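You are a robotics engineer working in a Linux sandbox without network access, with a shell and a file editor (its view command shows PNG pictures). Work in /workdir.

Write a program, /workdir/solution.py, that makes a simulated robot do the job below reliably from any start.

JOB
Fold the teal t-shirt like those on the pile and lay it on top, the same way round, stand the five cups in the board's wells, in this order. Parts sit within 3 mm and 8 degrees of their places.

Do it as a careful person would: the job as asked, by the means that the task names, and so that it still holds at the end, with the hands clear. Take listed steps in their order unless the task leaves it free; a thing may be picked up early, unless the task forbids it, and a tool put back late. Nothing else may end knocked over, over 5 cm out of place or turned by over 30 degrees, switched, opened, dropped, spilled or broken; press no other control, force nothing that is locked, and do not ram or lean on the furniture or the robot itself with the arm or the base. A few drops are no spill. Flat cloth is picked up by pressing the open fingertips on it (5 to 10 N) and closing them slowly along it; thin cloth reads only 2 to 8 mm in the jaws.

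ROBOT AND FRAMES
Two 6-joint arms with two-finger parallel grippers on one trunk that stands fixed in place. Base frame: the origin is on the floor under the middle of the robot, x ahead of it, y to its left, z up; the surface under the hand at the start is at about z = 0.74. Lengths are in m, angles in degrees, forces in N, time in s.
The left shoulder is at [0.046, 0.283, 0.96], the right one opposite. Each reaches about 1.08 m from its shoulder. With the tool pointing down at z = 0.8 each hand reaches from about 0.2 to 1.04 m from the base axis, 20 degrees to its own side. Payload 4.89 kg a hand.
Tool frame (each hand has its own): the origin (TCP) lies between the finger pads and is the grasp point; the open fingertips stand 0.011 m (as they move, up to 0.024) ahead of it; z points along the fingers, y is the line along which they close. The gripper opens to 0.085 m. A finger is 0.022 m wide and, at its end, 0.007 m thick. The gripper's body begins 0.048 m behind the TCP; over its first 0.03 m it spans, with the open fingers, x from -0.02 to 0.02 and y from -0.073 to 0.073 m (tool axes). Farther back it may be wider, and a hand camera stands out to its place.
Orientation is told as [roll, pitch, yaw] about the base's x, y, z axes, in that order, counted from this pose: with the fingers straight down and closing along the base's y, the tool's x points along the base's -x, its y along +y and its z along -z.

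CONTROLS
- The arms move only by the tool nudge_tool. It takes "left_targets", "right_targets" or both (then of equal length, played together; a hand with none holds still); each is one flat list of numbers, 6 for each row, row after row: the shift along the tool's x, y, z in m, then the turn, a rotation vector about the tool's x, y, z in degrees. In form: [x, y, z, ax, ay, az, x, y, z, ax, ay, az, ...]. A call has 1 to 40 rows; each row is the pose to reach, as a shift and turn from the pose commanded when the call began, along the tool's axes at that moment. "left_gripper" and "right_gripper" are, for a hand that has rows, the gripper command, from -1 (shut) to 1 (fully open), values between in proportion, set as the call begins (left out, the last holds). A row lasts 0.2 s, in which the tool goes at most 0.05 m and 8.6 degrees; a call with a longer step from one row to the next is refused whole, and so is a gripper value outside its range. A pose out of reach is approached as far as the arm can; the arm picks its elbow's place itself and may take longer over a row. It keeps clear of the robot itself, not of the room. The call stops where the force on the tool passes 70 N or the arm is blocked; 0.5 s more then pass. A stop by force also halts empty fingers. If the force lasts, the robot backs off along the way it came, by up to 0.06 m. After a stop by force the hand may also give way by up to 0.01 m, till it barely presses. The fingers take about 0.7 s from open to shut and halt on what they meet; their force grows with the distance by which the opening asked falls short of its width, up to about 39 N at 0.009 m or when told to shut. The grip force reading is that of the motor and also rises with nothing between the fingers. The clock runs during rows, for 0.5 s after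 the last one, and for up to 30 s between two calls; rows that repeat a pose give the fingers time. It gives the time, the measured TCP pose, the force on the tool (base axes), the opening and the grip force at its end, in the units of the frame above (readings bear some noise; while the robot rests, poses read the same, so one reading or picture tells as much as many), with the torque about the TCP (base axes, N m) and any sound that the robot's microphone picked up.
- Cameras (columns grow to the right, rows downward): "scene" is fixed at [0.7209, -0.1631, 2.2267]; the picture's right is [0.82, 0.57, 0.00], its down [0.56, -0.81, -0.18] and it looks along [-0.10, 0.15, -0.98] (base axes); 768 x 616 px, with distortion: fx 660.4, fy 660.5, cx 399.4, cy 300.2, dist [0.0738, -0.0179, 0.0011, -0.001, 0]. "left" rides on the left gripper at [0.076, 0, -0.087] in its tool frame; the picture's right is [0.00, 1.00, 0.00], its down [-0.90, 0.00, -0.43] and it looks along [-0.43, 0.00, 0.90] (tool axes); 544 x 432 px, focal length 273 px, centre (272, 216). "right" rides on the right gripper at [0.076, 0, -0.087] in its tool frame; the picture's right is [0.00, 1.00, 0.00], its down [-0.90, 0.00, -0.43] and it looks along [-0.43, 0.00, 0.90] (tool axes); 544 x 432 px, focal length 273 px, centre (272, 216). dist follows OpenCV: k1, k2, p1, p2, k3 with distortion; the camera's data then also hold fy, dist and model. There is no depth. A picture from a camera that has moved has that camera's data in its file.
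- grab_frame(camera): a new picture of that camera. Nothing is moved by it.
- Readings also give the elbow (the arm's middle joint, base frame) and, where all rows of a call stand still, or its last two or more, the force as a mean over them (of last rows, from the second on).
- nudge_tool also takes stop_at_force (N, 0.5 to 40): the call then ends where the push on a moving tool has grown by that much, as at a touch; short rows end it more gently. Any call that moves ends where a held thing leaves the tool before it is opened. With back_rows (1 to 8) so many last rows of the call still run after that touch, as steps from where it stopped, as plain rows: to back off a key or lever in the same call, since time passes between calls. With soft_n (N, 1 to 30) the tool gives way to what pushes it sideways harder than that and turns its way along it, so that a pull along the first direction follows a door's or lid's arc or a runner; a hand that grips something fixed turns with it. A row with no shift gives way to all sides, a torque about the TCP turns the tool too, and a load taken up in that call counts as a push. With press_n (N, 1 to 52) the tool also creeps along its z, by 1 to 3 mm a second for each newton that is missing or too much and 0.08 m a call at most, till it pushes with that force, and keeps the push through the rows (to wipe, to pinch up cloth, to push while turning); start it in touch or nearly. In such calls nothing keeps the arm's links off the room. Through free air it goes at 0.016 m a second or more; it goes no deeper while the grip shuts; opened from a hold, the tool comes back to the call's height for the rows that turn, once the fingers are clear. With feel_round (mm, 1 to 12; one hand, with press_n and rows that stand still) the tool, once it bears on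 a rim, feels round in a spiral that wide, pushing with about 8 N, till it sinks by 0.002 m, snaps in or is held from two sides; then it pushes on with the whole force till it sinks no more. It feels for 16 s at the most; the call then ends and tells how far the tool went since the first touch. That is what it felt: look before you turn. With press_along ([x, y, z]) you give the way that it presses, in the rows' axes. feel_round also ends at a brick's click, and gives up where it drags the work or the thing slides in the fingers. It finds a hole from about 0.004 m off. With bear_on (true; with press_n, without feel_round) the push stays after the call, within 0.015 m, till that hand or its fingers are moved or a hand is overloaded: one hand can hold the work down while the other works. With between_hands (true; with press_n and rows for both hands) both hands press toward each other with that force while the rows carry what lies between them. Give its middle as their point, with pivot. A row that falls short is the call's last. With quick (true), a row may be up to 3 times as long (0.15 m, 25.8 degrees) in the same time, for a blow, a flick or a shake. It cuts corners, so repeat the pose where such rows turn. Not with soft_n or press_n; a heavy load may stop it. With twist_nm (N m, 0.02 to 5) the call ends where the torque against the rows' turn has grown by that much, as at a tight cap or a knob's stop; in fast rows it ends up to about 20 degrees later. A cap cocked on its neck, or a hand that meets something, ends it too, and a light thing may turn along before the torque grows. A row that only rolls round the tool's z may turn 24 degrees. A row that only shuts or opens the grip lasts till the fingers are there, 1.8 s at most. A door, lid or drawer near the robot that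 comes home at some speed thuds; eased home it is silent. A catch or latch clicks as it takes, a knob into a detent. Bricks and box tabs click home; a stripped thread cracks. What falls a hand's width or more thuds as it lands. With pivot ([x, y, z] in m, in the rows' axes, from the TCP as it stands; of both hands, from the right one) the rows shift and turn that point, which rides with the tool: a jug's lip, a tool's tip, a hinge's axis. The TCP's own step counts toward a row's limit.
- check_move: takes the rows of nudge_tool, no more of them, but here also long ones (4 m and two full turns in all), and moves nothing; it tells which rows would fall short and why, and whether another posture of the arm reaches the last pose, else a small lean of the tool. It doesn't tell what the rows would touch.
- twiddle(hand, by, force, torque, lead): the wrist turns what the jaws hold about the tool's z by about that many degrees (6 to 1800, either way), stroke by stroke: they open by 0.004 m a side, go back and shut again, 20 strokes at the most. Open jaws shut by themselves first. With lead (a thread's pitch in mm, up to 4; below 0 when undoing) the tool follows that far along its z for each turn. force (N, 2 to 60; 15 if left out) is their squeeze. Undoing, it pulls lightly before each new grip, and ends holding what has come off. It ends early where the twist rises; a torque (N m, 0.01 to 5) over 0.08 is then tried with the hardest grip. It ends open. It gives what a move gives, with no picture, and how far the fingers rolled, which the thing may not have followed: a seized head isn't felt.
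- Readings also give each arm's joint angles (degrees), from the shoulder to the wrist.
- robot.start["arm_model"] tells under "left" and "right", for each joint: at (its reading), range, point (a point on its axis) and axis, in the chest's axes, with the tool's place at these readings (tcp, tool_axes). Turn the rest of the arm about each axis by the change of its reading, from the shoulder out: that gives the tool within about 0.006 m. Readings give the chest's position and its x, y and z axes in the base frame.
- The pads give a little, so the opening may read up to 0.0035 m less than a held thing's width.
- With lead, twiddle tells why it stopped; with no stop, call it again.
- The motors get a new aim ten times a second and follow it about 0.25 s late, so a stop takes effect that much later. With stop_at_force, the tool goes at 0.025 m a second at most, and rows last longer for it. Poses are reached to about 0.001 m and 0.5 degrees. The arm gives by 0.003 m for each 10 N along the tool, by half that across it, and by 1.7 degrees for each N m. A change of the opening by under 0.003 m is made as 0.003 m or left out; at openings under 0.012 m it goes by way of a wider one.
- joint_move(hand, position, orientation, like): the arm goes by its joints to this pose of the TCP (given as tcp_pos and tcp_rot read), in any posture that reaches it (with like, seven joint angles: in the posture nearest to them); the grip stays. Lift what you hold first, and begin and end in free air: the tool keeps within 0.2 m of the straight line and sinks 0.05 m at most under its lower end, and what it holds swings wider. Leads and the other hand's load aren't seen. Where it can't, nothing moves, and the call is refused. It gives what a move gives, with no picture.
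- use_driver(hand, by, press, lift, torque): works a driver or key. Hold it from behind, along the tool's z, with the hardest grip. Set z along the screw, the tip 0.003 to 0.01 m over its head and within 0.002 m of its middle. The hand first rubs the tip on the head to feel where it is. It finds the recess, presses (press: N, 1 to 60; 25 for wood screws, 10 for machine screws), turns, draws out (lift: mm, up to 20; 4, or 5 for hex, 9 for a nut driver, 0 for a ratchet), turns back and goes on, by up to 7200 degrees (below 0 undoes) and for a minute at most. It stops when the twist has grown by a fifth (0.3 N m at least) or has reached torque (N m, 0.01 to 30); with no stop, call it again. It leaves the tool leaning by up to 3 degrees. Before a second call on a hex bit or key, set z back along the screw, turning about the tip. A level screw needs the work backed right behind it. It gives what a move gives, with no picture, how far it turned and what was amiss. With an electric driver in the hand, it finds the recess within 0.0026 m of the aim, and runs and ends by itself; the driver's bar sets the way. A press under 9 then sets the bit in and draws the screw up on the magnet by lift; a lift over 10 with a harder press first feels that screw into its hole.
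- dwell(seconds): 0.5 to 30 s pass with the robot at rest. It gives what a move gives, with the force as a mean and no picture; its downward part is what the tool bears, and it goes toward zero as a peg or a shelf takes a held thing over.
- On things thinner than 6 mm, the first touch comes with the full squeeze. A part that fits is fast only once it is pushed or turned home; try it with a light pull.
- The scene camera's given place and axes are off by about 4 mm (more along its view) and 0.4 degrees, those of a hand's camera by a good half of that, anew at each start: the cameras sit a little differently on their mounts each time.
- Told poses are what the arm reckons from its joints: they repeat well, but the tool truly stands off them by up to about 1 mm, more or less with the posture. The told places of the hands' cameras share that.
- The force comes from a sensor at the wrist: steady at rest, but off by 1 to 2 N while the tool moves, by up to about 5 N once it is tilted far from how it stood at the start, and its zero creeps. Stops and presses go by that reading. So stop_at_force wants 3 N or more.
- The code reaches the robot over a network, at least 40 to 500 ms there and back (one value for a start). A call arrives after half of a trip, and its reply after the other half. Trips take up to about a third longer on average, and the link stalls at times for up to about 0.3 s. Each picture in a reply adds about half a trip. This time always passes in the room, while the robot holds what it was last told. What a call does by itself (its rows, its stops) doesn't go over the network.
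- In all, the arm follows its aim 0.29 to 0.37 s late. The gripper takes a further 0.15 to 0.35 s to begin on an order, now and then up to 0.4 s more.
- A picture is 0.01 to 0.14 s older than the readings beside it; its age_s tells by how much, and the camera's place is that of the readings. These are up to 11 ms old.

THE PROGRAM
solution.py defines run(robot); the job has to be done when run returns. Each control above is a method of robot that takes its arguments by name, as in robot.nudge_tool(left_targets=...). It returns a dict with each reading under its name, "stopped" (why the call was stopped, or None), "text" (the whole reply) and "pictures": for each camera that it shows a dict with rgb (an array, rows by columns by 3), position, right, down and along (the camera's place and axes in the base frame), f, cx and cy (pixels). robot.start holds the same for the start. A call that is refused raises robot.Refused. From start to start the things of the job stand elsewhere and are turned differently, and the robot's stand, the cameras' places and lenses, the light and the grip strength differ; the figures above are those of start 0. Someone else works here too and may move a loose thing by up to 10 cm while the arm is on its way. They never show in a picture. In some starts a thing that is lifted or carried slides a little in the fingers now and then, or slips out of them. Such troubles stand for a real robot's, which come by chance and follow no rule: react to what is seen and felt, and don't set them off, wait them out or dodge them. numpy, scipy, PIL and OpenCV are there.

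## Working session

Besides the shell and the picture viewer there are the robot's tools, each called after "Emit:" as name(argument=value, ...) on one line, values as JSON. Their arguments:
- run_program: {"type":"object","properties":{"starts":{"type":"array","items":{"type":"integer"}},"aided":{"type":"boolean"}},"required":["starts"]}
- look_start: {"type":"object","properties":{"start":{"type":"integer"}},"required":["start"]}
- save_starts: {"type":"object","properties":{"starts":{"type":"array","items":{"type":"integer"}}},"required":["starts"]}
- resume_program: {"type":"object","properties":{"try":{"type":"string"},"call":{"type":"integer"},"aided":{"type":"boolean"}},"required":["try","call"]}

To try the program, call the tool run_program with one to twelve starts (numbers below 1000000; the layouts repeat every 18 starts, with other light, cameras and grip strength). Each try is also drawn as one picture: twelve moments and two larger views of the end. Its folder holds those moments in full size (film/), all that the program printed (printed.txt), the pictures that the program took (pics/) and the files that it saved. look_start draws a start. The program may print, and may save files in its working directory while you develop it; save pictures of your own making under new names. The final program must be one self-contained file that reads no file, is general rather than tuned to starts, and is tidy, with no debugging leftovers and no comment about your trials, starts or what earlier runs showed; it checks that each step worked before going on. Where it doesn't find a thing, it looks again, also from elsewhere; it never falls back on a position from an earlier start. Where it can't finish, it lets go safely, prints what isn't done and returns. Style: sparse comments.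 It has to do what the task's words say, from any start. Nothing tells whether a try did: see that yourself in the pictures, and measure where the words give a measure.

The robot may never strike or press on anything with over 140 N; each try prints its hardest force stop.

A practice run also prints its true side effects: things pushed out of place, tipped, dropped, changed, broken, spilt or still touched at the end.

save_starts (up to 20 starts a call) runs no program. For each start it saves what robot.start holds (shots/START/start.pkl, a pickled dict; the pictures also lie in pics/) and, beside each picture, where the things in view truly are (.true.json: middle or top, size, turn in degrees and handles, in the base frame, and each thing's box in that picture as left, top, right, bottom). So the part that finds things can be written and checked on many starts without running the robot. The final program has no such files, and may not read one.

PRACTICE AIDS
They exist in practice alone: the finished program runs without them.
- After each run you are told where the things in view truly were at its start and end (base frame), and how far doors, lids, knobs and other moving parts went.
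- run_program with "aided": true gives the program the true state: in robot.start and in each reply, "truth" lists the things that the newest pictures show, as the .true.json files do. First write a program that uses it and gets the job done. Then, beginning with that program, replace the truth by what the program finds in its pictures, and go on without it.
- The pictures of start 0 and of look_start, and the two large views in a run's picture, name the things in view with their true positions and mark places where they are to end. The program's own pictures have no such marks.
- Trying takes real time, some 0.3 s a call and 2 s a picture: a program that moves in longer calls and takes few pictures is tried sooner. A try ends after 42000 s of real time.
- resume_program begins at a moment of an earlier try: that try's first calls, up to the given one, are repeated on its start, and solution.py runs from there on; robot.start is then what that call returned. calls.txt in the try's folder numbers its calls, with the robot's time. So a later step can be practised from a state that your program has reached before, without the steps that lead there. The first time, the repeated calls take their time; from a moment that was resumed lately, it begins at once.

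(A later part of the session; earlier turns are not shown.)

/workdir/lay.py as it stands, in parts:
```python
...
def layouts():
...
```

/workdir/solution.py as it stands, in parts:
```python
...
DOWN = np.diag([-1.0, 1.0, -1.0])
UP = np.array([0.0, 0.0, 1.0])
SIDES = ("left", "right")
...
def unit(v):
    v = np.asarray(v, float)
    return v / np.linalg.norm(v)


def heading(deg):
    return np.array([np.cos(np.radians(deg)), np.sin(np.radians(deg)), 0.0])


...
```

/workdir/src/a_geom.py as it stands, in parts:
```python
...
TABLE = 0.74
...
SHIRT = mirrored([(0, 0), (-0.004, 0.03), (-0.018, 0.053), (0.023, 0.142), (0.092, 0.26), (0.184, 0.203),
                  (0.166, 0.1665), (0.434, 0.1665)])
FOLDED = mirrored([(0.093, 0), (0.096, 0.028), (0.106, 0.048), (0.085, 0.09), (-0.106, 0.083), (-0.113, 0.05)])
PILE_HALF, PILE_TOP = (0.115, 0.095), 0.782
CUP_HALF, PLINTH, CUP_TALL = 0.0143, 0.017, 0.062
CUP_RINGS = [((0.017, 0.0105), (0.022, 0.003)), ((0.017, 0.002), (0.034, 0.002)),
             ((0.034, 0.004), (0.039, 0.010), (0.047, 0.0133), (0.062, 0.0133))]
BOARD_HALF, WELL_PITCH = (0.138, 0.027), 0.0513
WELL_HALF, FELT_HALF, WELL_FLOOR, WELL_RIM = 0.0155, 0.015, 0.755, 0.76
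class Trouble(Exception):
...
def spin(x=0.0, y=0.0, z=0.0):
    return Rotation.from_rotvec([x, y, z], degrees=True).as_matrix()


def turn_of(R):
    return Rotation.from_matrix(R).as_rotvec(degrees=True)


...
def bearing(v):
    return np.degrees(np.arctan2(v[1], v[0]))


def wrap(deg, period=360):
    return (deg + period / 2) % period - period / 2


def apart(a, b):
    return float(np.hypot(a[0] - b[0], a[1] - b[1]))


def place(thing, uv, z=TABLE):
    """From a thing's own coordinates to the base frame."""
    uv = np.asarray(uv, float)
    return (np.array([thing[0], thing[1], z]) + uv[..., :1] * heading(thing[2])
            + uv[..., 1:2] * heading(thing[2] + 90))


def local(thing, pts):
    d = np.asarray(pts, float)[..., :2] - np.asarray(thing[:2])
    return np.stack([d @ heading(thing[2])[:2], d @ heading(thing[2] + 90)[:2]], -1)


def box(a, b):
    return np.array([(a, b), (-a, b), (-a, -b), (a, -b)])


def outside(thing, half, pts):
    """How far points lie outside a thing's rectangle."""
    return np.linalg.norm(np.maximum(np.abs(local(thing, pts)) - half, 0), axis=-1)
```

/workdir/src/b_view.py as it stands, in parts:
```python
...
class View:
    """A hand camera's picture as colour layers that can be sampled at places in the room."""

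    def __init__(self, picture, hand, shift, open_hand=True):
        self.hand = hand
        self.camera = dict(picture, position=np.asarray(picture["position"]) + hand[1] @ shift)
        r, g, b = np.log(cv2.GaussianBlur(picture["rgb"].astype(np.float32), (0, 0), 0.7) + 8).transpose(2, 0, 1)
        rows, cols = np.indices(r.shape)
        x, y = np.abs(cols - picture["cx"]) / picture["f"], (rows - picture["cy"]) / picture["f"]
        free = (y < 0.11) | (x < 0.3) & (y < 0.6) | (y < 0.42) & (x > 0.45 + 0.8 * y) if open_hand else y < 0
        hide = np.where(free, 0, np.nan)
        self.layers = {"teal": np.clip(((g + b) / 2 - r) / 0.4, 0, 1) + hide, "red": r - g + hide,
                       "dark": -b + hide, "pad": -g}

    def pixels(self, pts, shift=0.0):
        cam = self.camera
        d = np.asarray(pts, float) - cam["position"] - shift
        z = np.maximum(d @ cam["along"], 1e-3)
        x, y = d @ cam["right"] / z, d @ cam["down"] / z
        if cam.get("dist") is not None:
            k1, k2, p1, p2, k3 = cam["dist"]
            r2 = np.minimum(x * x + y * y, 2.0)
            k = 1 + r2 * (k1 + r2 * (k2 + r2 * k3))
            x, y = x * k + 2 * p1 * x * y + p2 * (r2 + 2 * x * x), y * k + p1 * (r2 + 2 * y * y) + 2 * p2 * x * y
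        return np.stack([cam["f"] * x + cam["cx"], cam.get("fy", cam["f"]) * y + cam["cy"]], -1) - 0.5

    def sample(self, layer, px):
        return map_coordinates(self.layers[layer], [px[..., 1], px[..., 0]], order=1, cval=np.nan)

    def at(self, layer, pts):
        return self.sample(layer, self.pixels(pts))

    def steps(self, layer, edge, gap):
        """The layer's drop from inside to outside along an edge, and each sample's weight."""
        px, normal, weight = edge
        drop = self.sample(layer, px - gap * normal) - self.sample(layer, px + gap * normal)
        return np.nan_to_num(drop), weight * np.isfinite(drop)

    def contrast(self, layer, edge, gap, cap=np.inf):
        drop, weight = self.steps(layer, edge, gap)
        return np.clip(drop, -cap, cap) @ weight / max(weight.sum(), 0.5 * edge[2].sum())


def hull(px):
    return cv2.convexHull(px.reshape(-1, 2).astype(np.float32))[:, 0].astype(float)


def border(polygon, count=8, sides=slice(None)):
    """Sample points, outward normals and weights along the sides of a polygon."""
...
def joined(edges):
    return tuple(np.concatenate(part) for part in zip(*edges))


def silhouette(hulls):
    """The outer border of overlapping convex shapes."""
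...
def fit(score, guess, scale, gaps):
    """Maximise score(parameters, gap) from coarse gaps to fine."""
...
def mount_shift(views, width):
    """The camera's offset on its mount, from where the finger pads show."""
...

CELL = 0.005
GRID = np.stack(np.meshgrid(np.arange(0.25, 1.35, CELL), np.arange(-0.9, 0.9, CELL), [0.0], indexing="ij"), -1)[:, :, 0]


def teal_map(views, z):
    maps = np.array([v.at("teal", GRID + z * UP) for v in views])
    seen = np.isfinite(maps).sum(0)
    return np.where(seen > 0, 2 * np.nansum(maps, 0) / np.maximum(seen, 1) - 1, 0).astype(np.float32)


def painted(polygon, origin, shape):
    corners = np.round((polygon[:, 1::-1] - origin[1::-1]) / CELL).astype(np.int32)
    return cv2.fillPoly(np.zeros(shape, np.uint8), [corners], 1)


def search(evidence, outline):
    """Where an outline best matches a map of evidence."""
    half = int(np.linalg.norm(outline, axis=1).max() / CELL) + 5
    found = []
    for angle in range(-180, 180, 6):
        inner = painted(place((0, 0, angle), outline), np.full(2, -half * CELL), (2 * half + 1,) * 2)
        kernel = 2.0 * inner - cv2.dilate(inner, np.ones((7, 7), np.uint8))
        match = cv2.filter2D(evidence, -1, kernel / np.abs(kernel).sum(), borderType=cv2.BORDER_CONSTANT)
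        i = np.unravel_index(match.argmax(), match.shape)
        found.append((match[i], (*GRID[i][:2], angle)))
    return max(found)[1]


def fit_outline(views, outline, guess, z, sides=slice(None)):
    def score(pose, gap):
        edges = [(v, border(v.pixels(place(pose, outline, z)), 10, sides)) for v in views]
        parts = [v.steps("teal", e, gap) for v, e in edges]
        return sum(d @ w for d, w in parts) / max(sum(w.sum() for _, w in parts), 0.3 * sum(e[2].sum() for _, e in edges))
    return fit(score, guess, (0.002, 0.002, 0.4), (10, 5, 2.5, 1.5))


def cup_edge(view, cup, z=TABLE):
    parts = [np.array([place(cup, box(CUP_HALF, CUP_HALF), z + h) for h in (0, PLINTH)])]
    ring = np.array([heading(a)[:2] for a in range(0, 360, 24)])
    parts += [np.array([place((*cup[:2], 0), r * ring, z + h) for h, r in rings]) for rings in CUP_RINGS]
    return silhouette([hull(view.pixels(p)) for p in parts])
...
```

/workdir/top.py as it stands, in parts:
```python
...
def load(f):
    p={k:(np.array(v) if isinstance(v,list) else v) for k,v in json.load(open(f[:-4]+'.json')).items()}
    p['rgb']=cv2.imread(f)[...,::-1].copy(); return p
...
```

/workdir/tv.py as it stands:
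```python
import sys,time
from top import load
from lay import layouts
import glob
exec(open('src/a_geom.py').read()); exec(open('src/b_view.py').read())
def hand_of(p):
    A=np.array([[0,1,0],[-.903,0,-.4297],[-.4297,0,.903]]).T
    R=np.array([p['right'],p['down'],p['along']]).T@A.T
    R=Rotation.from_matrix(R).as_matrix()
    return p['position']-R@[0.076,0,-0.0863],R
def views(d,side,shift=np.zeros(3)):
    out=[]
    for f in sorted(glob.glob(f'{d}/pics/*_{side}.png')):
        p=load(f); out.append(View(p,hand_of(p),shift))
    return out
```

View /workdir/v/a.jpg

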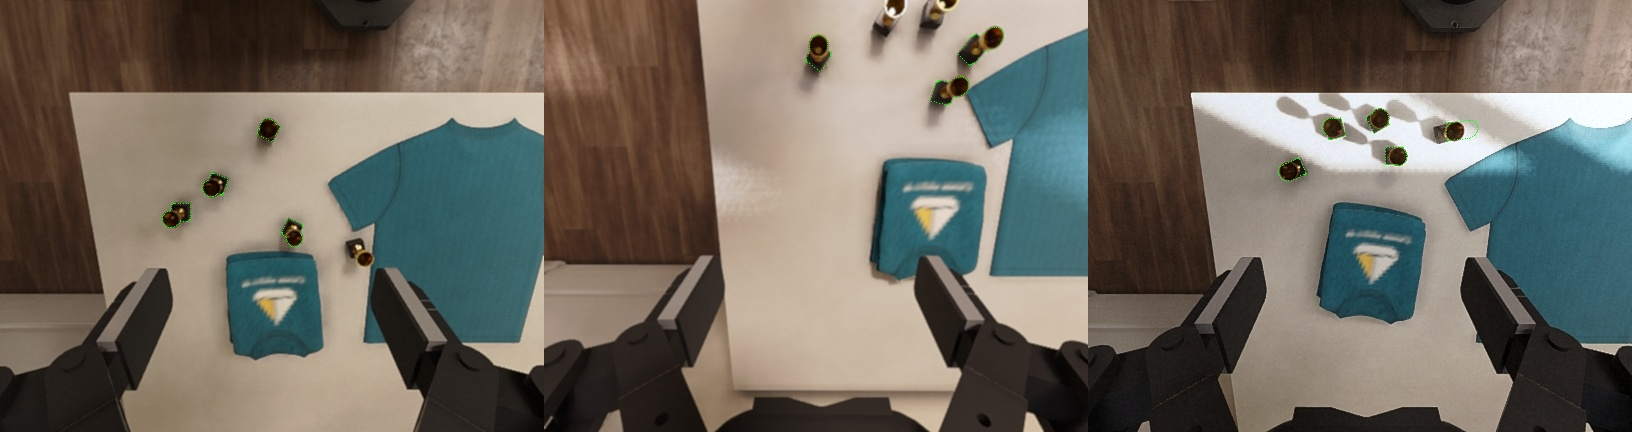

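```bash
cd /workdir
cat > src/c_rig.py <<'E'


# Moving. A pose is (TCP position, tool axes).

SHOULDER = {"left": np.array([0.06, 0.42, 0.96]), "right": np.array([0.06, -0.42, 0.96])}
LENS = np.array([0.076, 0.0, -0.087])
TIP, OPEN, CRUISE, FULL_STRETCH = 0.024, 0.085, 0.89, 0.8


def tool(yaw=0.0, lean=0.0):
    """Fingers down, leant so that they point along the yaw."""
    return spin(z=yaw) @ spin(y=-lean) @ DOWN


def at_tip(tip, R):
    """The pose that has the lowest corner of the shut fingertips at the height of tip."""
    return tip - TIP * R[:, 2] + 0.011 * abs(R[2, 0]) * UP, R


def moved(pose, by):
    return pose[0] + by, pose[1]


def tilt_and_yaw(R):
    axis = np.cross(-UP, R[:, 2])
    sine = np.linalg.norm(axis)
    tilt = axis / max(sine, 1e-9) * np.degrees(np.arctan2(sine, -R[2, 2]))
    return np.array([tilt[0], tilt[1], bearing((spin(*tilt).T @ R @ DOWN)[:, 0])])


def blend(a, b, t):
    x, y, yaw = (1 - t) * tilt_and_yaw(a[1]) + t * tilt_and_yaw(b[1])
    return a[0] + t * (b[0] - a[0]), spin(x, y) @ tool(yaw)


def stretch(side, pose):
    """The distance from shoulder to wrist that the pose needs."""
    p, R = pose
    wrist = p - 0.242 * R[:, 2] - SHOULDER[side]
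    out = heading(bearing(wrist) + SIDES[side] * np.degrees(np.arcsin(min(1, 0.134 / np.hypot(*wrist[:2])))))
    wrist = wrist - 0.1 * unit(np.cross(R[:, 2], np.cross(UP, out)))
    return np.hypot(wrist @ out, wrist[2])


def reaches(side, poses):
    return all(stretch(side, pose) <= FULL_STRETCH for pose in poses)


def raised(side, pose, z=CRUISE):
    pose = moved(pose, max(0, z - pose[0][2]) * UP)
    while stretch(side, pose) > FULL_STRETCH + 0.005:
        pose = moved(pose, 0.005 * heading(bearing(SHOULDER[side] - pose[0])))
    return pose


def lookout(side, spot, distance, yaw=0.0):
    """The steepest reachable pose that shows the spot clear of the fingers."""
    for tilt in range(0, 60, 3):
        R = tool(yaw, tilt - 11)
        pose = np.array([*spot[:2], TABLE]) - distance * tool(yaw, tilt)[:, 2] - R @ LENS, R
        if stretch(side, pose) < FULL_STRETCH - 0.02:
            break
    return raised(side, pose)


def room(poses, width, cup):
    """The least gap between a standing cup and the hand, taken as a set of balls."""
    finger = [(width / 2 + 0.002, 0.014, 0.01), (width / 2 + 0.004, -0.005, 0.012),
              (width / 2 + 0.014, -0.03, 0.016), (0.048 + 0.1 * width, -0.062, 0.018)]
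    balls = np.array([(0, m * y, z, r) for y, z, r in finger for m in (1, -1)]
                     + [(0, 0, -0.08, 0.036), (0, 0, -0.13, 0.045), (0.076, 0, -0.097, 0.032),
                        (0, 0, -0.19, 0.05), (0, 0, -0.245, 0.062)])
    centres = np.array([p + balls[:, :3] @ R.T for p, R in poses])
    beside = np.maximum(np.linalg.norm(centres[..., :2] - cup[:2], axis=-1) - 0.017, 0)
    above = np.maximum(centres[..., 2] - TABLE - CUP_TALL, 0)
    return (np.hypot(beside, above) - balls[:, 3]).min()


class Rig:
    def __init__(self, robot):
        self.robot, self.last = robot, robot.start
        self.aim = {side: self.pose(side) for side in SIDES}
        self.mount = {side: np.zeros(3) for side in SIDES}

    def pose(self, side):
        R = Rotation.from_euler("xyz", self.last[side + "_tcp_rot"], degrees=True).as_matrix()
        return np.array(self.last[side + "_tcp_pos"], float), R @ DOWN

    def width(self, side):
        return self.last[side + "_gripper_width"]

    def look(self, side, holding=False):
        self.last = self.robot.grab_frame(camera=side)
        return self.view(side, holding)

    def view(self, side, holding=False):
        return View(self.last["pictures"][side], self.pose(side), self.mount[side], 0 if holding else self.width(side))

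    def send(self, rows, grip, settled, options):
        args = dict(options)
        for side, poses in rows.items():
            p0, R0 = self.aim[side]
            args[side + "_targets"] = [float(x) for p, R in poses for x in (*(R0.T @ (p - p0)), *turn_of(R0.T @ R))]
            if grip is not None:
                args[side + "_gripper"] = float(np.clip(2 * grip / OPEN - 1, -1, 1))
        self.last = self.robot.nudge_tool(**args)
        for side, poses in rows.items():
            astray = np.linalg.norm(self.pose(side)[0] - poses[-1][0]) > 0.008
            unsure = settled or astray or self.last["stopped"] or "press_n" in options
            self.aim[side] = self.pose(side) if unsure else poses[-1]
        return self.last["stopped"]

    def follow(self, paths, grip=None, step=0.045, turn=8.0, hold=0, **options):
        """Run the hands through equally long lists of poses; tells why they stopped early, if they did."""
        rows, now = {side: [] for side in paths}, {side: self.aim[side] for side in paths}
        for goals in zip(*paths.values()):
            count = 1
            for side, goal in zip(paths, goals):
                x, y, yaw = tilt_and_yaw(goal[1]) - tilt_and_yaw(now[side][1])
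                count = max(count, np.linalg.norm(goal[0] - now[side][0]) / step, (np.hypot(x, y) + abs(yaw)) / turn)
            for side, goal in zip(paths, goals):
                rows[side] += [blend(now[side], goal, t) for t in np.linspace(0, 1, int(np.ceil(count)) + 1)[1:]]
                now[side] = goal
        rows = {side: poses + poses[-1:] * hold for side, poses in rows.items()}
        total = max(map(len, rows.values()))
        for i in range(0, total, 40):
            part = {side: poses[i:i + 40] for side, poses in rows.items()}
            stopped = self.send(part, grip if i == 0 else None, hold and i + 40 >= total, options)
            if stopped:
                return stopped
        return None

    def go(self, goals, **options):
        return self.follow({side: [pose] for side, pose in goals.items()}, **options)

    def shift(self, sides, by, **options):
        return self.go({side: moved(self.aim[side], by) for side in sides}, **options)

    def grip(self, sides, width):
        self.shift(sides, np.zeros(3), grip=width, hold=1)

    def travel(self, goals, grip=None, gently=False):
        """Go up, across and down, clear of all that stands on the table."""
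        if any(self.aim[side][0][2] < CRUISE - 0.01 for side in goals):
            self.go({side: raised(side, self.aim[side]) for side in goals})
        over = {side: raised(side, pose) for side, pose in goals.items()}
        pace = {} if gently else dict(step=0.11, turn=22.0, quick=True)
        stopped = self.go(over, grip=grip, hold=1, **pace)
        if not stopped and any(np.linalg.norm(over[side][0] - goals[side][0]) > 0.001 for side in goals):
            stopped = self.go(goals, hold=1)
        return stopped

    def park(self, *sides):
        self.travel({side: (SHOULDER[side] + (0.42, 0, 0.04), tool()) for side in sides}, OPEN)
E
python3 - <<'E'
s=open('src/b_view.py').read()
s=s.replace('def __init__(self, picture, hand, shift, open_hand=True):','def __init__(self, picture, hand, shift, opening):')
s=s.replace("        free = (y < 0.11) | (x < 0.3) & (y < 0.6) | (y < 0.42) & (x > 0.45 + 0.8 * y) if open_hand else y < 0\n",
"        free = (y < 0.05 + 0.7 * opening) | (y < 0.6) & (x < 3.7 * opening - 0.015) | (y < 0.42) & (x > 0.45 + 0.8 * y)\n")
a=s.index('    def pixels('); b=s.index('    def sample(')
s=s[:a]+'''    def pixels(self, pts, shift=0.0):
        cam = self.camera
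        d = np.asarray(pts, float) - cam["position"] - shift
        depth = np.maximum(d @ cam["along"], 1e-3)[..., None]
        return cam["f"] * np.stack([d @ cam["right"], d @ cam["down"]], -1) / depth + (cam["cx"] - 0.5, cam["cy"] - 0.5)

'''+s[b:]
open('src/b_view.py','w').write(s)
t=open('tv.py').read().replace('View(p,hand_of(p),shift)','View(p,hand_of(p),shift,0.085)')
open('tv.py','w').write(t)
E
python3 - <<'E'
import sys; sys.path.insert(0,'/workdir')
from tv import *
import pickle,json
S=pickle.load(open('v/shifts.pkl','rb'))
print(json.load(open(glob.glob('runs/013_start18/pics/*_left.json')[0])))
for k,l in layouts().items():
    v=views(l['dir'],'left',S[k,'left'])[1]
    b=(*l['board'][:2],l['board_az'])
    us=np.linspace(-.13,.13,40)
    wood=np.array([(u,m*.023) for u in us for m in(1,-1)]); tab=np.array([(u,m*.045) for u in us for m in(1,-1)]); felt=np.array([(i*.0513,0) for i in range(-2,3)])
    f=lambda L,uv,z:np.nanpercentile(v.at(L,place(b,uv,z)),[10,50,90]).round(2)
    print(k,'red wood',f('red',wood,.753),'felt',f('red',felt,.755),'table',f('red',tab,.74),'dark wood',f('dark',wood,.753),'table',f('dark',tab,.74))
E
```

```text
{'position': [0.6339, 0.293, 1.1079], 'right': [0.0003, 1.0, -0.0], 'down': [0.9021, -0.0003, 0.4315], 'along': [0.4315, -0.0002, -0.9021], 'f': 273.1, 'cx': 272.0, 'cy': 216.0, 'age_s': 0.115}
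0 red wood [0.38 0.46 0.51] felt [1.11 1.12 1.13] table [0.12 0.13 0.14] dark wood [-4.32 -4.04 -3.86] table [-5.19 -5.13 -5.08]
1 red wood [0.34 0.37 0.41] felt [0.99 0.99 1.01] table [-0.01  0.01  0.02] dark wood [-4.02 -3.88 -3.66] table [-5.16 -5.02 -4.93]
2 red wood [0.23 0.34 0.46] felt [1.06 1.08 1.1 ] table [0.06 0.07 0.08] dark wood [-4.35 -4.12 -3.8 ] table [-5.07 -5.   -4.94]
3 red wood [0.29 0.35 0.44] felt [1.04 1.05 1.06] table [0.05 0.07 0.08] dark wood [-4.31 -4.07 -3.96] table [-5.2 -5.1 -5. ]
4 red wood [0.36 0.41 0.48] felt [1.01 1.07 1.07] table [0.03 0.08 0.11] dark wood [-4.27 -3.99 -3.72] table [-5.32 -5.07 -4.8 ]
5 red wood [0.37 0.43 0.48] felt [1.03 1.04 1.05] table [0.03 0.04 0.06] dark wood [-4.18 -3.88 -3.62] table [-5.2  -5.13 -5.03]
6 red wood [0.48 0.52 0.54] felt [1.09 1.11 1.11] table [0.13 0.14 0.15] dark wood [-3.96 -3.8  -3.62] table [-5.06 -4.99 -4.89]
7 red wood [0.36 0.39 0.44] felt [0.96 0.99 1.02] table [0.04 0.05 0.06] dark wood [-4.12 -4.01 -3.76] table [-5.12 -5.04 -5.01]
8 red wood [0.38 0.43 0.46] felt [1.07 1.07 1.08] table [0.06 0.08 0.09] dark wood [-4.04 -3.87 -3.74] table [-5.11 -5.03 -4.95]
9 red wood [0.37 0.44 0.47] felt [1.06 1.08 1.08] table [0.07 0.08 0.09] dark wood [-4.05 -3.83 -3.7 ] table [-4.98 -4.95 -4.92]
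10 red wood [0.31 0.36 0.42] felt [1.   1.   1.01] table [0.06 0.07 0.07] dark wood [-4.57 -4.39 -4.17] table [-5.36 -5.32 -5.27]
11 red wood [0.4  0.44 0.51] felt [1.02 1.05 1.05] table [0.07 0.08 0.08] dark wood [-4.01 -3.83 -3.5 ] table [-5.02 -4.97 -4.92]
12 red wood [0.4  0.47 0.51] felt [1.   1.09 1.11] table [0.07 0.11 0.11] dark wood [-4.34 -4.02 -3.83] table [-5.33 -5.15 -5.12]
13 red wood [0.28 0.38 0.46] felt [1.03 1.06 1.06] table [0.05 0.06 0.07] dark wood [-4.4  -4.11 -3.84] table [-5.22 -5.15 -5.11]
14 red wood [0.33 0.36 0.39] felt [0.97 0.97 0.98] table [0.01 0.01 0.02] dark wood [-4.28 -4.2  -4.08] table [-5.35 -5.27 -5.23]
15 red wood [0.38 0.43 0.46] felt [1.03 1.04 1.05] table [0.06 0.07 0.08] dark wood [-4.17 -3.96 -3.84] table [-5.19 -5.1  -5.  ]
16 red wood [0.44 0.47 0.51] felt [1.06 1.07 1.08] table [0.07 0.07 0.08] dark wood [-3.74 -3.6  -3.34] table [-4.95 -4.89 -4.8 ]
17 red wood [0.24 0.29 0.37] felt [0.93 0.97 0.99] table [0.03 0.03 0.04] dark wood [-4.79 -4.5  -4.33] table [-5.35 -5.33 -5.3 ]
```

```bash
cd /workdir && ls -la src && sed -n 1,30p src/b_view.py && tail -25 src/c_rig.py
```

```text
total 32
drwxr-xr-x  2 agent agent 4096 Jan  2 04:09 .
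drwxr-xr-x 10 agent agent 4096 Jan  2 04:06 ..
-rw-r--r--  1 agent agent 2500 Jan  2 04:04 a_geom.py
-rw-r--r--  1 agent agent 9370 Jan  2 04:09 b_view.py
-rw-r--r--  1 agent agent 6788 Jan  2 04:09 c_rig.py


# Seeing

class View:
    """A hand camera's picture as colour layers that can be sampled at places in the room."""

    def __init__(self, picture, hand, shift, opening):
        self.hand = hand
        self.camera = dict(picture, position=np.asarray(picture["position"]) + hand[1] @ shift)
        r, g, b = np.log(cv2.GaussianBlur(picture["rgb"].astype(np.float32), (0, 0), 0.7) + 8).transpose(2, 0, 1)
        rows, cols = np.indices(r.shape)
        x, y = np.abs(cols - picture["cx"]) / picture["f"], (rows - picture["cy"]) / picture["f"]
        free = (y < 0.05 + 0.7 * opening) | (y < 0.6) & (x < 3.7 * opening - 0.015) | (y < 0.42) & (x > 0.45 + 0.8 * y)
        hide = np.where(free, 0, np.nan)
        self.layers = {"teal": np.clip(((g + b) / 2 - r) / 0.4, 0, 1) + hide, "red": r - g + hide,
                       "dark": -b + hide, "pad": -g}

    def pixels(self, pts, shift=0.0):
        cam = self.camera
        d = np.asarray(pts, float) - cam["position"] - shift
        depth = np.maximum(d @ cam["along"], 1e-3)[..., None]
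        return cam["f"] * np.stack([d @ cam["right"], d @ cam["down"]], -1) / depth + (cam["cx"] - 0.5, cam["cy"] - 0.5)

    def sample(self, layer, px):
        return map_coordinates(self.layers[layer], [px[..., 1], px[..., 0]], order=1, cval=np.nan)

    def at(self, layer, pts):
        return self.sample(layer, self.pixels(pts))

                return stopped
        return None

    def go(self, goals, **options):
        return self.follow({side: [pose] for side, pose in goals.items()}, **options)

    def shift(self, sides, by, **options):
        return self.go({side: moved(self.aim[side], by) for side in sides}, **options)

    def grip(self, sides, width):
        self.shift(sides, np.zeros(3), grip=width, hold=1)

    def travel(self, goals, grip=None, gently=False):
        """Go up, across and down, clear of all that stands on the table."""
        if any(self.aim[side][0][2] < CRUISE - 0.01 for side in goals):
            self.go({side: raised(side, self.aim[side]) for side in goals})
        over = {side: raised(side, pose) for side, pose in goals.items()}
        pace = {} if gently else dict(step=0.11, turn=22.0, quick=True)
        stopped = self.go(over, grip=grip, hold=1, **pace)
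        if not stopped and any(np.linalg.norm(over[side][0] - goals[side][0]) > 0.001 for side in goals):
            stopped = self.go(goals, hold=1)
        return stopped

    def park(self, *sides):
        self.travel({side: (SHOULDER[side] + (0.42, 0, 0.04), tool()) for side in sides}, OPEN)
```

```bash
cd /workdir && python3 - <<'E'
s=open('src/b_view.py').read()
s=s.replace('''        self.layers = {"teal": np.clip(((g + b) / 2 - r) / 0.4, 0, 1) + hide, "red": r - g + hide,
                       "dark": -b + hide, "pad": -g}
''','''        teal = np.clip(((g + b) / 2 - r) / 0.4, 0, 1) + hide
        light = np.percentile(b[free], 80)
        red = r - g - np.median((r - g)[free & (b > light)]) + hide
        self.layers = {"teal": teal, "red": red, "wood": np.clip(red / 0.3, 0, 1), "dark": hide - b, "pad": -g,
                       "cup": np.clip((light - b - 0.7) / 0.6, 0, 1) * (1 - teal)}
''')
s=s[:s.index('CELL = 0.005')]+'''CELL = 0.005
GRID = np.stack(np.meshgrid(np.arange(0.25, 1.35, CELL), np.arange(-0.9, 0.9, CELL), 0.0, indexing="ij"), -1)[:, :, 0]


def evidence(views, layer, z, grid=GRID):
    """A layer seen from above: 1 for it, -1 against it, 0 where nothing is seen."""
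    maps = np.array([view.at(layer, grid + z * UP) for view in views])
    seen = np.isfinite(maps).sum(0)
    return np.where(seen > 0, 2 * np.nansum(maps, 0) / np.maximum(seen, 1) - 1, 0).astype(np.float32)


def painted(polygon, origin, shape):
    corners = np.round((polygon[:, 1::-1] - origin[1::-1]) / CELL).astype(np.int32)
    return cv2.fillPoly(np.zeros(shape, np.uint8), [corners], 1)


def search(signs, outline):
    """Where an outline best matches a map of evidence."""
    half = int(np.linalg.norm(outline, axis=1).max() / CELL) + 5
    found = []
    for angle in range(-180, 180, 6):
        inner = painted(place((0, 0, angle), outline), np.full(2, -half * CELL), (2 * half + 1,) * 2)
        kernel = 2.0 * inner - cv2.dilate(inner, np.ones((7, 7), np.uint8))
        match = cv2.filter2D(signs, -1, kernel / np.abs(kernel).sum(), borderType=cv2.BORDER_CONSTANT)
        i = np.unravel_index(match.argmax(), match.shape)
        found.append((match[i], (*GRID[i][:2], angle)))
    return max(found)[1]


def fit_outline(views, layer, outline, guess, z, sides=slice(None)):
    """Fit a flat thing's outline; a side that faces the camera shows down to the table."""
    middles, normals, _ = border(place(guess, outline)[:, :2], 1)
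    drops = [(np.sum((v.camera["position"][:2] - middles) * normals, 1) > 0) * (z - TABLE) for v in views]

    def score(pose, gap):
        total = seen = whole = 0
        for view, drop in zip(views, drops):
            top, foot = (border(view.pixels(place(pose, outline, h)), 10, sides) for h in (z, (z + 3 * TABLE) / 4))
            px = np.where(drop[sides].repeat(10)[:, None] > 0, foot[0], top[0])
            step, weight = view.steps(layer, (px, *top[1:]), gap)
            total, seen, whole = total + step @ weight, seen + weight.sum(), whole + top[2].sum()
        return total / max(seen, 0.7 * whole / len(views))
    return fit(score, guess, (0.002, 0.002, 0.4), (10, 5, 2.5, 1.5))


def cloth_points(views, spot, z, hidden=()):
    """Points 2 mm apart that cover the piece of cloth at the spot, leaving out the hidden polygons."""
    span = np.arange(-0.36, 0.36, 0.002)
    grid = np.stack(np.meshgrid(spot[0] + span, spot[1] + span, 0.0, indexing="ij"), -1)[:, :, 0]
    mask = (evidence(views, "teal", z, grid) > 0.05).astype(np.uint8)
    for polygon in hidden:
        cv2.fillPoly(mask, [np.round((polygon[:, 1::-1] - grid[0, 0, 1::-1]) / 0.002).astype(np.int32)], 0)
    mask = cv2.morphologyEx(mask, cv2.MORPH_OPEN, np.ones((3, 3), np.uint8))
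    pieces = [c for c in cv2.findContours(mask, cv2.RETR_EXTERNAL, cv2.CHAIN_APPROX_NONE)[0] if cv2.contourArea(c) > 3000]
    if not pieces:
        raise Trouble("the shirt is not in sight")
    piece = max(pieces, key=lambda c: cv2.pointPolygonTest(c, (len(span) / 2, len(span) / 2), True))
    return grid[cv2.drawContours(np.zeros_like(mask), [piece], 0, 1, -1) > 0]


def cup_edge(view, cup, z=TABLE):
    parts = [np.array([place(cup, box(CUP_HALF, CUP_HALF), z + h) for h in (0, PLINTH)])]
    ring = np.array([heading(a)[:2] for a in range(0, 360, 24)])
    parts += [np.array([place((*cup[:2], 0), r * ring, z + h) for h, r in rings]) for rings in CUP_RINGS]
    return silhouette([hull(view.pixels(p)) for p in parts])


def fit_cup(view, spot):
    def score(cup, gap):
        return view.contrast("dark", cup_edge(view, cup), gap, 1.0)
    ray = (*spot[:2], TABLE) - view.camera["position"]
    pixel = np.linalg.norm(ray) / view.camera["f"]
    scale = (pixel, pixel, 3500 * pixel)
    seeds = [(*(spot[:2] + back * ray[:2] / ray[2]), 0) for back in (-0.03, 0, 0.03)]
    rough, _ = max((fit(score, seed, scale, (4,)) for seed in seeds), key=lambda f: score(f[0], 2))
    rough[2] = max(range(0, 90, 10), key=lambda a: score((*rough[:2], a), 1.5))
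    return fit(score, rough, scale, (2, 1))


def distinct(fits):
    kept = []
    for cup, score in sorted(fits, key=lambda f: -f[1]):
        if all(apart(cup, other) > 0.028 for other, _ in kept):
            kept.append((cup, score))
    return kept


def find_cups(view, around=None, radius=np.inf):
    """Standing cups with their scores: dark at plinth and bowl, with light table all around."""
    def ring(z, size):
        return np.nan_to_num([view.at("cup", GRID + size * heading(a) + (TABLE + z) * UP) for a in range(0, 360, 45)])
    body = np.minimum(ring(0.008, 0.011).mean(0), ring(0.054, 0.009).mean(0))
    match = (body - np.minimum(ring(0.008, 0.027), ring(0.054, 0.022)).mean(0)).astype(np.float32)
    peaks = np.argwhere((match > 0.4) & (match == cv2.dilate(match, np.ones((5, 5), np.uint8))))
    spots = [GRID[tuple(i)] for i in sorted(peaks, key=lambda i: -match[tuple(i)])]
    spots = [spot for spot in spots if around is None or apart(spot, around) < radius]
    return distinct([f for f in (fit_cup(view, spot) for spot in spots[:10]) if f[1] > 0.4])


def well_at(board, i):
    return np.array([*place(board, ((i - 2) * WELL_PITCH, 0))[:2], board[2]])


def well_edge(view, well):
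    """The part of a well's red floor that shows past its rim."""
    floor, rim = (hull(view.pixels(place(well, box(half, half), z))).astype(np.float32)
                  for half, z in ((FELT_HALF, WELL_FLOOR), (WELL_HALF, WELL_RIM)))
    area, shown = cv2.intersectConvexConvex(floor, rim)
    return border(shown[:, 0].astype(float) if area > 1 else floor.astype(float), 6)


def fit_wells(view, guess, wells):
    def score(board, gap):
        return view.contrast("red", joined([well_edge(view, well_at(board, i)) for i in wells]), gap, 0.5)
    pixel = np.linalg.norm(view.camera["position"] - (*guess[:2], TABLE)) / view.camera["f"]
    return fit(score, guess, (pixel, pixel, 500 * pixel), (5, 2.5, 1.2))


def felt_shows(view, well):
    """The share of a well's floor that shows red."""
    spots = np.array(list(itertools.product((-0.007, 0, 0.007), repeat=2)))
    return np.mean(np.nan_to_num(view.at("red", place(well, spots, WELL_FLOOR))) > 0.65)


def find_board(views):
    outline = box(*BOARD_HALF)
    board, score = fit_outline(views, "wood", outline, search(evidence(views, "wood", 0.75), outline), 0.753)
    return np.array([*board[:2], wrap(board[2], 180)]), score
'''
open('src/b_view.py','w').write(s)
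E
cat > t7.py <<'E'
from tv import *
import pickle
S=pickle.load(open('v/shifts.pkl','rb'))
for k,l in layouts().items():
    t0=time.time()
    L=views(l['dir'],'left',S[k,'left']); R=views(l['dir'],'right',S[k,'right'])
    vs=[L[1],L[2],R[1],R[2]]
    g=search(evidence(vs,'teal',TABLE+0.003),SHIRT); sh,sc=fit_outline(vs,'teal',SHIRT,g,TABLE+0.002)
    ev=evidence(R[1:3],'teal',PILE_TOP-0.005)
    ev[painted(place(sh,SHIRT),GRID[0,0],ev.shape)>0]=-1
    g=search(ev,FOLDED); pl,pc=fit_outline([R[2]],'teal',FOLDED,g,PILE_TOP-0.004)
    b,bs=find_board(L[1:3]); b2,bs2=find_board(L[3:4])
    t1=time.time()
    cups=distinct(sum([find_cups(v) for v in R[1:3]],[]))
    err=[min(apart(c,t) for c,s in cups)*1000 if cups else 999 for t,y in l['cups']]
    B=(*l['board'][:2],l['board_az'])
    print(k,'sh',round(sc,2),'pile',np.round(local((*l['pile'][:2],l['pile_az']),pl[:2])*1000).astype(int),round(wrap(pl[2]-l['pile_az']),1),round(pc,2),'board',np.round(local(B,b[:2])*1000).astype(int),round(wrap(b[2]-B[2],180),1),round(bs,2),np.round(local(B,b2[:2])*1000).astype(int),round(bs2,2),'cups',np.round([s for c,s in cups],2),np.round(err).astype(int),f'{t1-t0:.1f} {time.time()-t1:.1f}')
E
python3 t7.py
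```

```text
0 sh 0.59 pile [-2 -3] 1.1 0.62 board [-1  2] 0.0 0.65 [-1  1] 0.54 cups [0.98 0.88 0.77 0.76 0.75 0.41] [1 2 2 2 3] 2.2 3.9
1 sh 0.73 pile [2 2] 0.8 0.71 board [ 0 -1] 0.3 0.71 [-2 -1] 0.6 cups [0.98 0.93 0.82 0.8  0.61] [1 2 3 1 2] 2.0 3.1
2 sh 0.58 pile [-7  1] 0.1 0.58 board [-1  4] -0.4 0.66 [-1  1] 0.61 cups [0.96 0.9  0.88 0.86 0.63] [1 1 1 1 2] 1.9 3.5
3 sh 0.69 pile [ 0 -2] 0.1 0.68 board [ 0 -2] -0.6 0.68 [-2 -1] 0.57 cups [0.86 0.71 0.7  0.67 0.56 0.46 0.41] [1 1 2 2 2] 1.9 3.3
4 sh 0.67 pile [ 0 -1] 0.7 0.47 board [3 0] -0.5 0.59 [-1  0] 0.52 cups [0.72 0.72 0.6  0.54 0.41] [1 1 1 1 1] 1.9 4.6
5 sh 0.72 pile [ 1 -1] 0.8 0.8 board [4 0] 0.3 0.69 [0 0] 0.6 cups [0.98 0.97 0.95 0.86 0.86] [5 3 1 2 3] 1.9 2.8
6 sh 0.57 pile [-5 -1] -0.0 0.61 board [0 0] -0.3 0.73 [2 0] 0.62 cups [0.96 0.85 0.81 0.77 0.75] [1 2 2 1 3] 2.0 3.1
7 sh 0.69 pile [-2 -2] -0.1 0.65 board [5 0] 0.3 0.79 [-1  0] 0.66 cups [0.9  0.9  0.77 0.71 0.69] [2 1 2 1 1] 2.0 4.6
8 sh 0.71 pile [-2  0] 1.0 0.7 board [ 0 -2] -0.6 0.75 [-1  0] 0.66 cups [0.97 0.97 0.97 0.95 0.82] [2 3 1 1 2] 2.0 3.0
9 sh 0.67 pile [-6 -1] 1.1 0.61 board [-3 -1] 0.4 0.76 [-3  1] 0.66 cups [0.99 0.98 0.96 0.95 0.87] [2 2 1 2 3] 2.0 3.5
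10 sh 0.62 pile [-6  1] 0.2 0.63 board [2 0] -0.2 0.62 [-2  0] 0.48 cups [0.99 0.98 0.97 0.91 0.81] [2 1 1 1 1] 2.0 4.0
11 sh 0.72 pile [ 0 -2] 0.8 0.67 board [-1 -2] -0.1 0.71 [2 0] 0.68 cups [0.99 0.93 0.89 0.84 0.83] [2 2 2 1 2] 1.8 3.6
12 sh 0.69 pile [-1  1] 1.0 0.7 board [1 0] 0.2 0.55 [ 2 -1] 0.64 cups [0.9  0.84 0.84 0.84 0.7 ] [1 2 4 2 1] 1.7 2.8
13 sh 0.75 pile [-1  0] 0.2 0.65 board [ 0 -3] 0.3 0.7 [-1  0] 0.66 cups [0.9  0.85 0.77 0.72 0.62] [1 2 2 1 1] 1.7 3.6
14 sh 0.68 pile [-6  2] 1.0 0.61 board [2 0] 0.7 0.72 [-1  0] 0.59 cups [0.86 0.85 0.8  0.78 0.77] [2 2 2 1 2] 1.7 2.9
15 sh 0.65 pile [-1 -3] 1.7 0.52 board [ 2 -1] 0.4 0.69 [0 1] 0.62 cups [0.95 0.92 0.87 0.82 0.8 ] [1 1 2 2 1] 1.6 2.8
16 sh 0.75 pile [-1 -1] 0.9 0.75 board [0 1] -0.3 0.84 [1 0] 0.7 cups [0.97 0.9  0.9  0.8  0.6 ] [1 2 1 1 1] 2.0 3.3
17 sh 0.7 pile [ 3 -1] 1.2 0.7 board [0 1] 0.5 0.69 [2 1] 0.56 cups [0.96 0.91 0.79 0.74 0.66] [4 3 3 4 3] 2.1 3.1
```

```bash
cd /workdir && cat > src/d_scene.py <<'E'


# The table as it is known

LOOKOUTS = [{"left": ((0.72, 0.42), 0.45, 0), "right": ((0.6, -0.36), 0.48, 0)},
            {"left": ((0.76, 0.1), 0.55, -25), "right": ((0.84, -0.3), 0.42, 0)},
            {"left": ((0.58, 0.4), 0.55, 10), "right": ((0.6, -0.1), 0.45, 25)},
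            {"left": ((0.9, 0.4), 0.5, 0), "right": ((0.7, -0.5), 0.45, -20)}]


def posts(thing, half):
    """A rectangular thing as a fence of cup-sized posts."""
    return list(border(place(thing, box(half[0] - 0.017, half[1] - 0.017))[:, :2], 10)[0])


class Scene:
    def __init__(self, rig):
        self.rig = rig
        self.shirt = self.pile = self.board = None
        self.cups = []
        self.bounds = None

    def tour(self):
        """Yield the views that have been gathered, after each pair of lookouts."""
        views = []
        for stop in LOOKOUTS:
            self.rig.travel({side: lookout(side, *stop[side]) for side in SIDES}, OPEN)
            views += [self.rig.look(side) for side in SIDES]
            if len(views) > 2:
                yield views

    def calibrate(self):
        rig = self.rig
        first = {side: rig.view(side) for side in SIDES}
        rig.travel({side: lookout(side, *LOOKOUTS[0][side]) for side in SIDES}, OPEN)
        for side in SIDES:
            shift, score = mount_shift([first[side], rig.look(side)], rig.width(side))
            if score > 0.3:
                rig.mount[side] = shift

    def survey(self):
        self.calibrate()
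        for views in self.tour():
            cloth = evidence(views, "teal", TABLE)
            self.shirt, shirt_score = fit_outline(views, "teal", SHIRT, search(cloth, SHIRT), TABLE + 0.002)
            cloth = evidence(views, "teal", PILE_TOP)
            cloth[painted(place(self.shirt, SHIRT), GRID[0, 0], cloth.shape) > 0] = -1
            self.pile, pile_score = fit_outline(views[1::2], "teal", FOLDED, search(cloth, FOLDED), PILE_TOP - 0.004)
            self.board, board_score = find_board(views[::2])
            self.cups = self.loose_cups(views[1::2])[:5]
            if min(shirt_score, pile_score, board_score) > 0.3 and len(self.cups) == 5:
                break
        if min(shirt_score, pile_score) < 0.25:
            raise Trouble("the flat shirt or its pile is not in sight")
        if board_score < 0.3:
            self.board = None
        known = np.array([*place(self.shirt, SHIRT)[:, :2], *posts(self.pile, PILE_HALF), *(c[:2] for c in self.cups)])
        self.bounds = known.min(0), known.max(0)

    def loose_cups(self, views):
        fits = distinct([found for view in views for found in find_cups(view)])
        return [cup for cup, _ in fits if outside(self.pile, PILE_HALF, cup) > 0.005
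                and (self.board is None or outside(self.board, BOARD_HALF, cup) > 0.005)]

    def obstacles(self, but=None):
        cups = [cup for cup in self.cups if but is None or apart(cup, but) > 0.028]
        return cups + posts(self.pile, PILE_HALF) + ([] if self.board is None else posts(self.board, BOARD_HALF))

    def free_spot(self, wish, cup, allowed=lambda spot: True):
        """The nearest place to the wish, among the things seen, that leaves room for a hand around a cup."""
        low, high = self.bounds
        spots = np.array(list(itertools.product(*(np.arange(a + 0.01, b, 0.015) for a, b in zip(low, high)))))
        others = np.array([other[:2] for other in self.obstacles(cup)])
        gaps = np.linalg.norm(spots[:, None] - others, axis=2).min(1)
        spots = spots[(gaps > 0.075) & (outside(self.pile, PILE_HALF, spots) > 0)]
        for spot in sorted(spots, key=lambda s: apart(s, wish)):
            if reaches("right", [at_tip(np.array([*spot, CRUISE]), tool())]) and allowed(spot):
                return spot
        raise Trouble("there is no free place for a cup")
E
cat > src/e_cups.py <<'E'


# Cups

CUP_OPEN, CUP_SQUEEZE, GRIP_HEIGHT, HOVER = 0.048, 0.02, 0.0095, 0.085


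def cup_pose(spot, yaw, z=TABLE, lean=0.0):
    """The pose of a hand on the plinth of a cup that stands at this spot and height."""
    return at_tip(np.array([*spot[:2], z + GRIP_HEIGHT]), tool(yaw, lean))


class Cups:
    def __init__(self, rig, scene):
        self.rig, self.scene = rig, scene

    def grip_yaw(self, side, cup, lean=0.0):
        """The best of the four ways to take a plinth, and the room that it leaves."""
        others = [other for other in self.scene.obstacles(cup) if apart(other, cup) < 0.25]
        ways = []
        for yaw in wrap(cup[2] + np.arange(0, 360, 90)):
            poses = [cup_pose(cup, yaw, TABLE + up, lean) for up in (0, HOVER)]
            if abs(yaw) <= 135 and reaches(side, poses):
                ways.append((min([0.012] + [room(poses, CUP_OPEN, other) for other in others]) - 2e-5 * abs(yaw), yaw))
        return max(ways, default=(-1, 0))[::-1]

    def check_hold(self, side):
        if not 0.0235 < self.rig.width(side) < 0.033:
            raise Trouble("the cup is not in the fingers")

    def lower(self, side, depth):
        """Sink until something takes the weight; tells whether it did."""
        return bool(self.rig.shift([side], -depth * UP, step=0.0012, stop_at_force=4))

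    def let_go(self, side):
        self.rig.grip([side], CUP_OPEN)
        self.rig.shift([side], HOVER * UP)

    def pick(self, side, cup, lean=0.0):
        rig, scene = self.rig, self.scene
        yaw, _ = self.grip_yaw(side, cup, lean)
        for _ in range(4):
            rig.travel({side: cup_pose(cup, yaw, TABLE + HOVER, lean)}, CUP_OPEN)
            seen = find_cups(rig.look(side), cup, 0.03)
            if not seen:
                raise Trouble("a cup is no longer where it was")
            found = seen[0][0]
            scene.cups = [other for other in scene.cups if apart(other, cup) > 0.028] + [found]
            aimed = apart(found, cup) < 0.005 and abs(wrap(found[2] - yaw, 90)) < 12
            cup, yaw = found, yaw + wrap(found[2] - yaw, 90) if aimed else self.grip_yaw(side, found, lean)[0]
            if aimed:
                break
        rig.go({side: cup_pose(cup, yaw, TABLE + 0.062, lean)}, hold=1)
        if rig.go({side: cup_pose(cup, yaw, TABLE, lean)}, step=0.005, stop_at_force=5):
            raise Trouble("the fingers met something on the way to a cup")
        rig.grip([side], CUP_SQUEEZE)
        self.check_hold(side)
        scene.cups.pop()
        rig.shift([side], HOVER * UP, step=0.025)
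        self.check_hold(side)

    def move(self, cup, spot):
        """Stand a cup elsewhere on the table with the right hand."""
        self.pick("right", cup)
        there = np.array([*spot[:2], 0.0])
        yaw, _ = self.grip_yaw("right", there)
        self.rig.travel({"right": cup_pose(there, yaw, TABLE + 0.012)}, gently=True)
        self.check_hold("right")
        self.lower("right", 0.017)
        self.let_go("right")
        self.scene.cups.append(there)
        return there

    def clear_away(self, in_the_way):
        """Move aside the cups that would be hit."""
        for cup in [cup for cup in self.scene.cups if in_the_way(cup)]:
            self.move(cup, self.scene.free_spot(cup, cup, lambda spot: not in_the_way(spot, 0.02)))

    def empty_wells(self):
        rig, scene = self.rig, self.scene
        if scene.board is not None:
            rig.travel({"left": lookout("left", scene.board, 0.3, wrap(scene.board[2] + 90, 180))}, OPEN)
        view = rig.look("left")
        board, score = find_board([view])
        if score < 0.3:
            raise Trouble("the board is not in sight")
        board[2] = scene.board[2] + wrap(board[2] - scene.board[2], 180)
        empty = [i for i in range(5) if felt_shows(view, well_at(board, i)) > 0.7]
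        scene.board = fit_wells(view, board, empty)[0] if len(empty) > 1 else board
        return empty

    def seat(self, empty, lean):
        """Stand the cup in the left hand in the farthest empty well."""
        rig, scene = self.rig, self.scene
        i = max(empty)

        def over(z, off=(0, 0)):
            well = well_at(scene.board, i)
            return {"left": cup_pose(place(well, off), well[2], z, lean)}

        rig.travel(over(TABLE + HOVER), gently=True)
        self.check_hold("left")
        board, score = fit_wells(rig.look("left", holding=True), scene.board, [j for j in empty if i - j < 3])
        print("seat", i, board - scene.board, score)
        well = well_at(board, i)
        turn = scene.board[2]
        scene.board = np.array([*place((*well[:2], turn), ((2 - i) * WELL_PITCH, 0))[:2], turn])
        rig.go(over(WELL_RIM + 0.012), step=0.025, hold=1)
        rig.go(over(WELL_RIM + 0.004), hold=1)
        touched = self.lower("left", 0.022)
        print("  bottom", touched, round(rig.pose("left")[0][2] - over(0)["left"][0][2], 4), rig.last["left_ft_force"], rig.last["left_ft_torque"], rig.width("left"))
        self.let_go("left")

    def fill_wells(self):
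        rig, scene = self.rig, self.scene
        for _ in range(12):
            empty = self.empty_wells()
            if not empty:
                return
            well = well_at(scene.board, max(empty))
            lean = next((a for a in (0, 12, 24) if reaches("left", [cup_pose(well, well[2], TABLE + HOVER, a)])), 24)
            cup = max(scene.cups, key=lambda c: self.grip_yaw("right", c)[1] + 0.002 * c[1])
            if cup[1] < -0.25 or self.grip_yaw("left", cup, lean)[1] < 0.004:
                cup = self.move(cup, scene.free_spot(self.middle, cup))
            rig.park("right")
            self.pick("left", cup, lean)
            self.seat(empty, lean)
        raise Trouble("not every cup is in a well")
E
cat > dev/t_cups.py <<'E'


def truth_of(rig, name):
    return [t for t in rig.last.get("truth", []) if t["name"] == name]

def run(robot):
    rig = Rig(robot)
    scene = Scene(rig)
    scene.survey()
    print(scene.shirt, scene.pile, scene.board, len(scene.cups))
    cups = Cups(rig, scene)
    cups.middle = scene.shirt[:2] + (-0.015, 0.17)
    scene.free_spot = lambda wish, cup: wish
    cups.fill_wells()
    rig.look("left")
    b = truth_of(rig, "prize board")[0]
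    B = (*b["centre"][:2], b["yaw"] + 90)
    for c in truth_of(rig, "prize cup"):
        print(np.round(local(B, c["centre"]) * 1000, 1), c["centre"][2], round(wrap(c["yaw"] - b["yaw"], 90), 1))
    print(b)
E
cat > mks.sh <<'E'
#!/bin/bash
cd /workdir; cat src/[a-f]_*.py "$@" > solution.py; python3 -m py_compile solution.py && echo built
E
chmod +x mks.sh && sed -i 's/(SHOULDER\[side\] + (0.42, 0, 0.04), tool())/(SHOULDER[side] + (0.42, 0.1 * SIDES[side], 0.04), tool())/' src/c_rig.py && ./mks.sh dev/t_cups.py
```

```text
built
```

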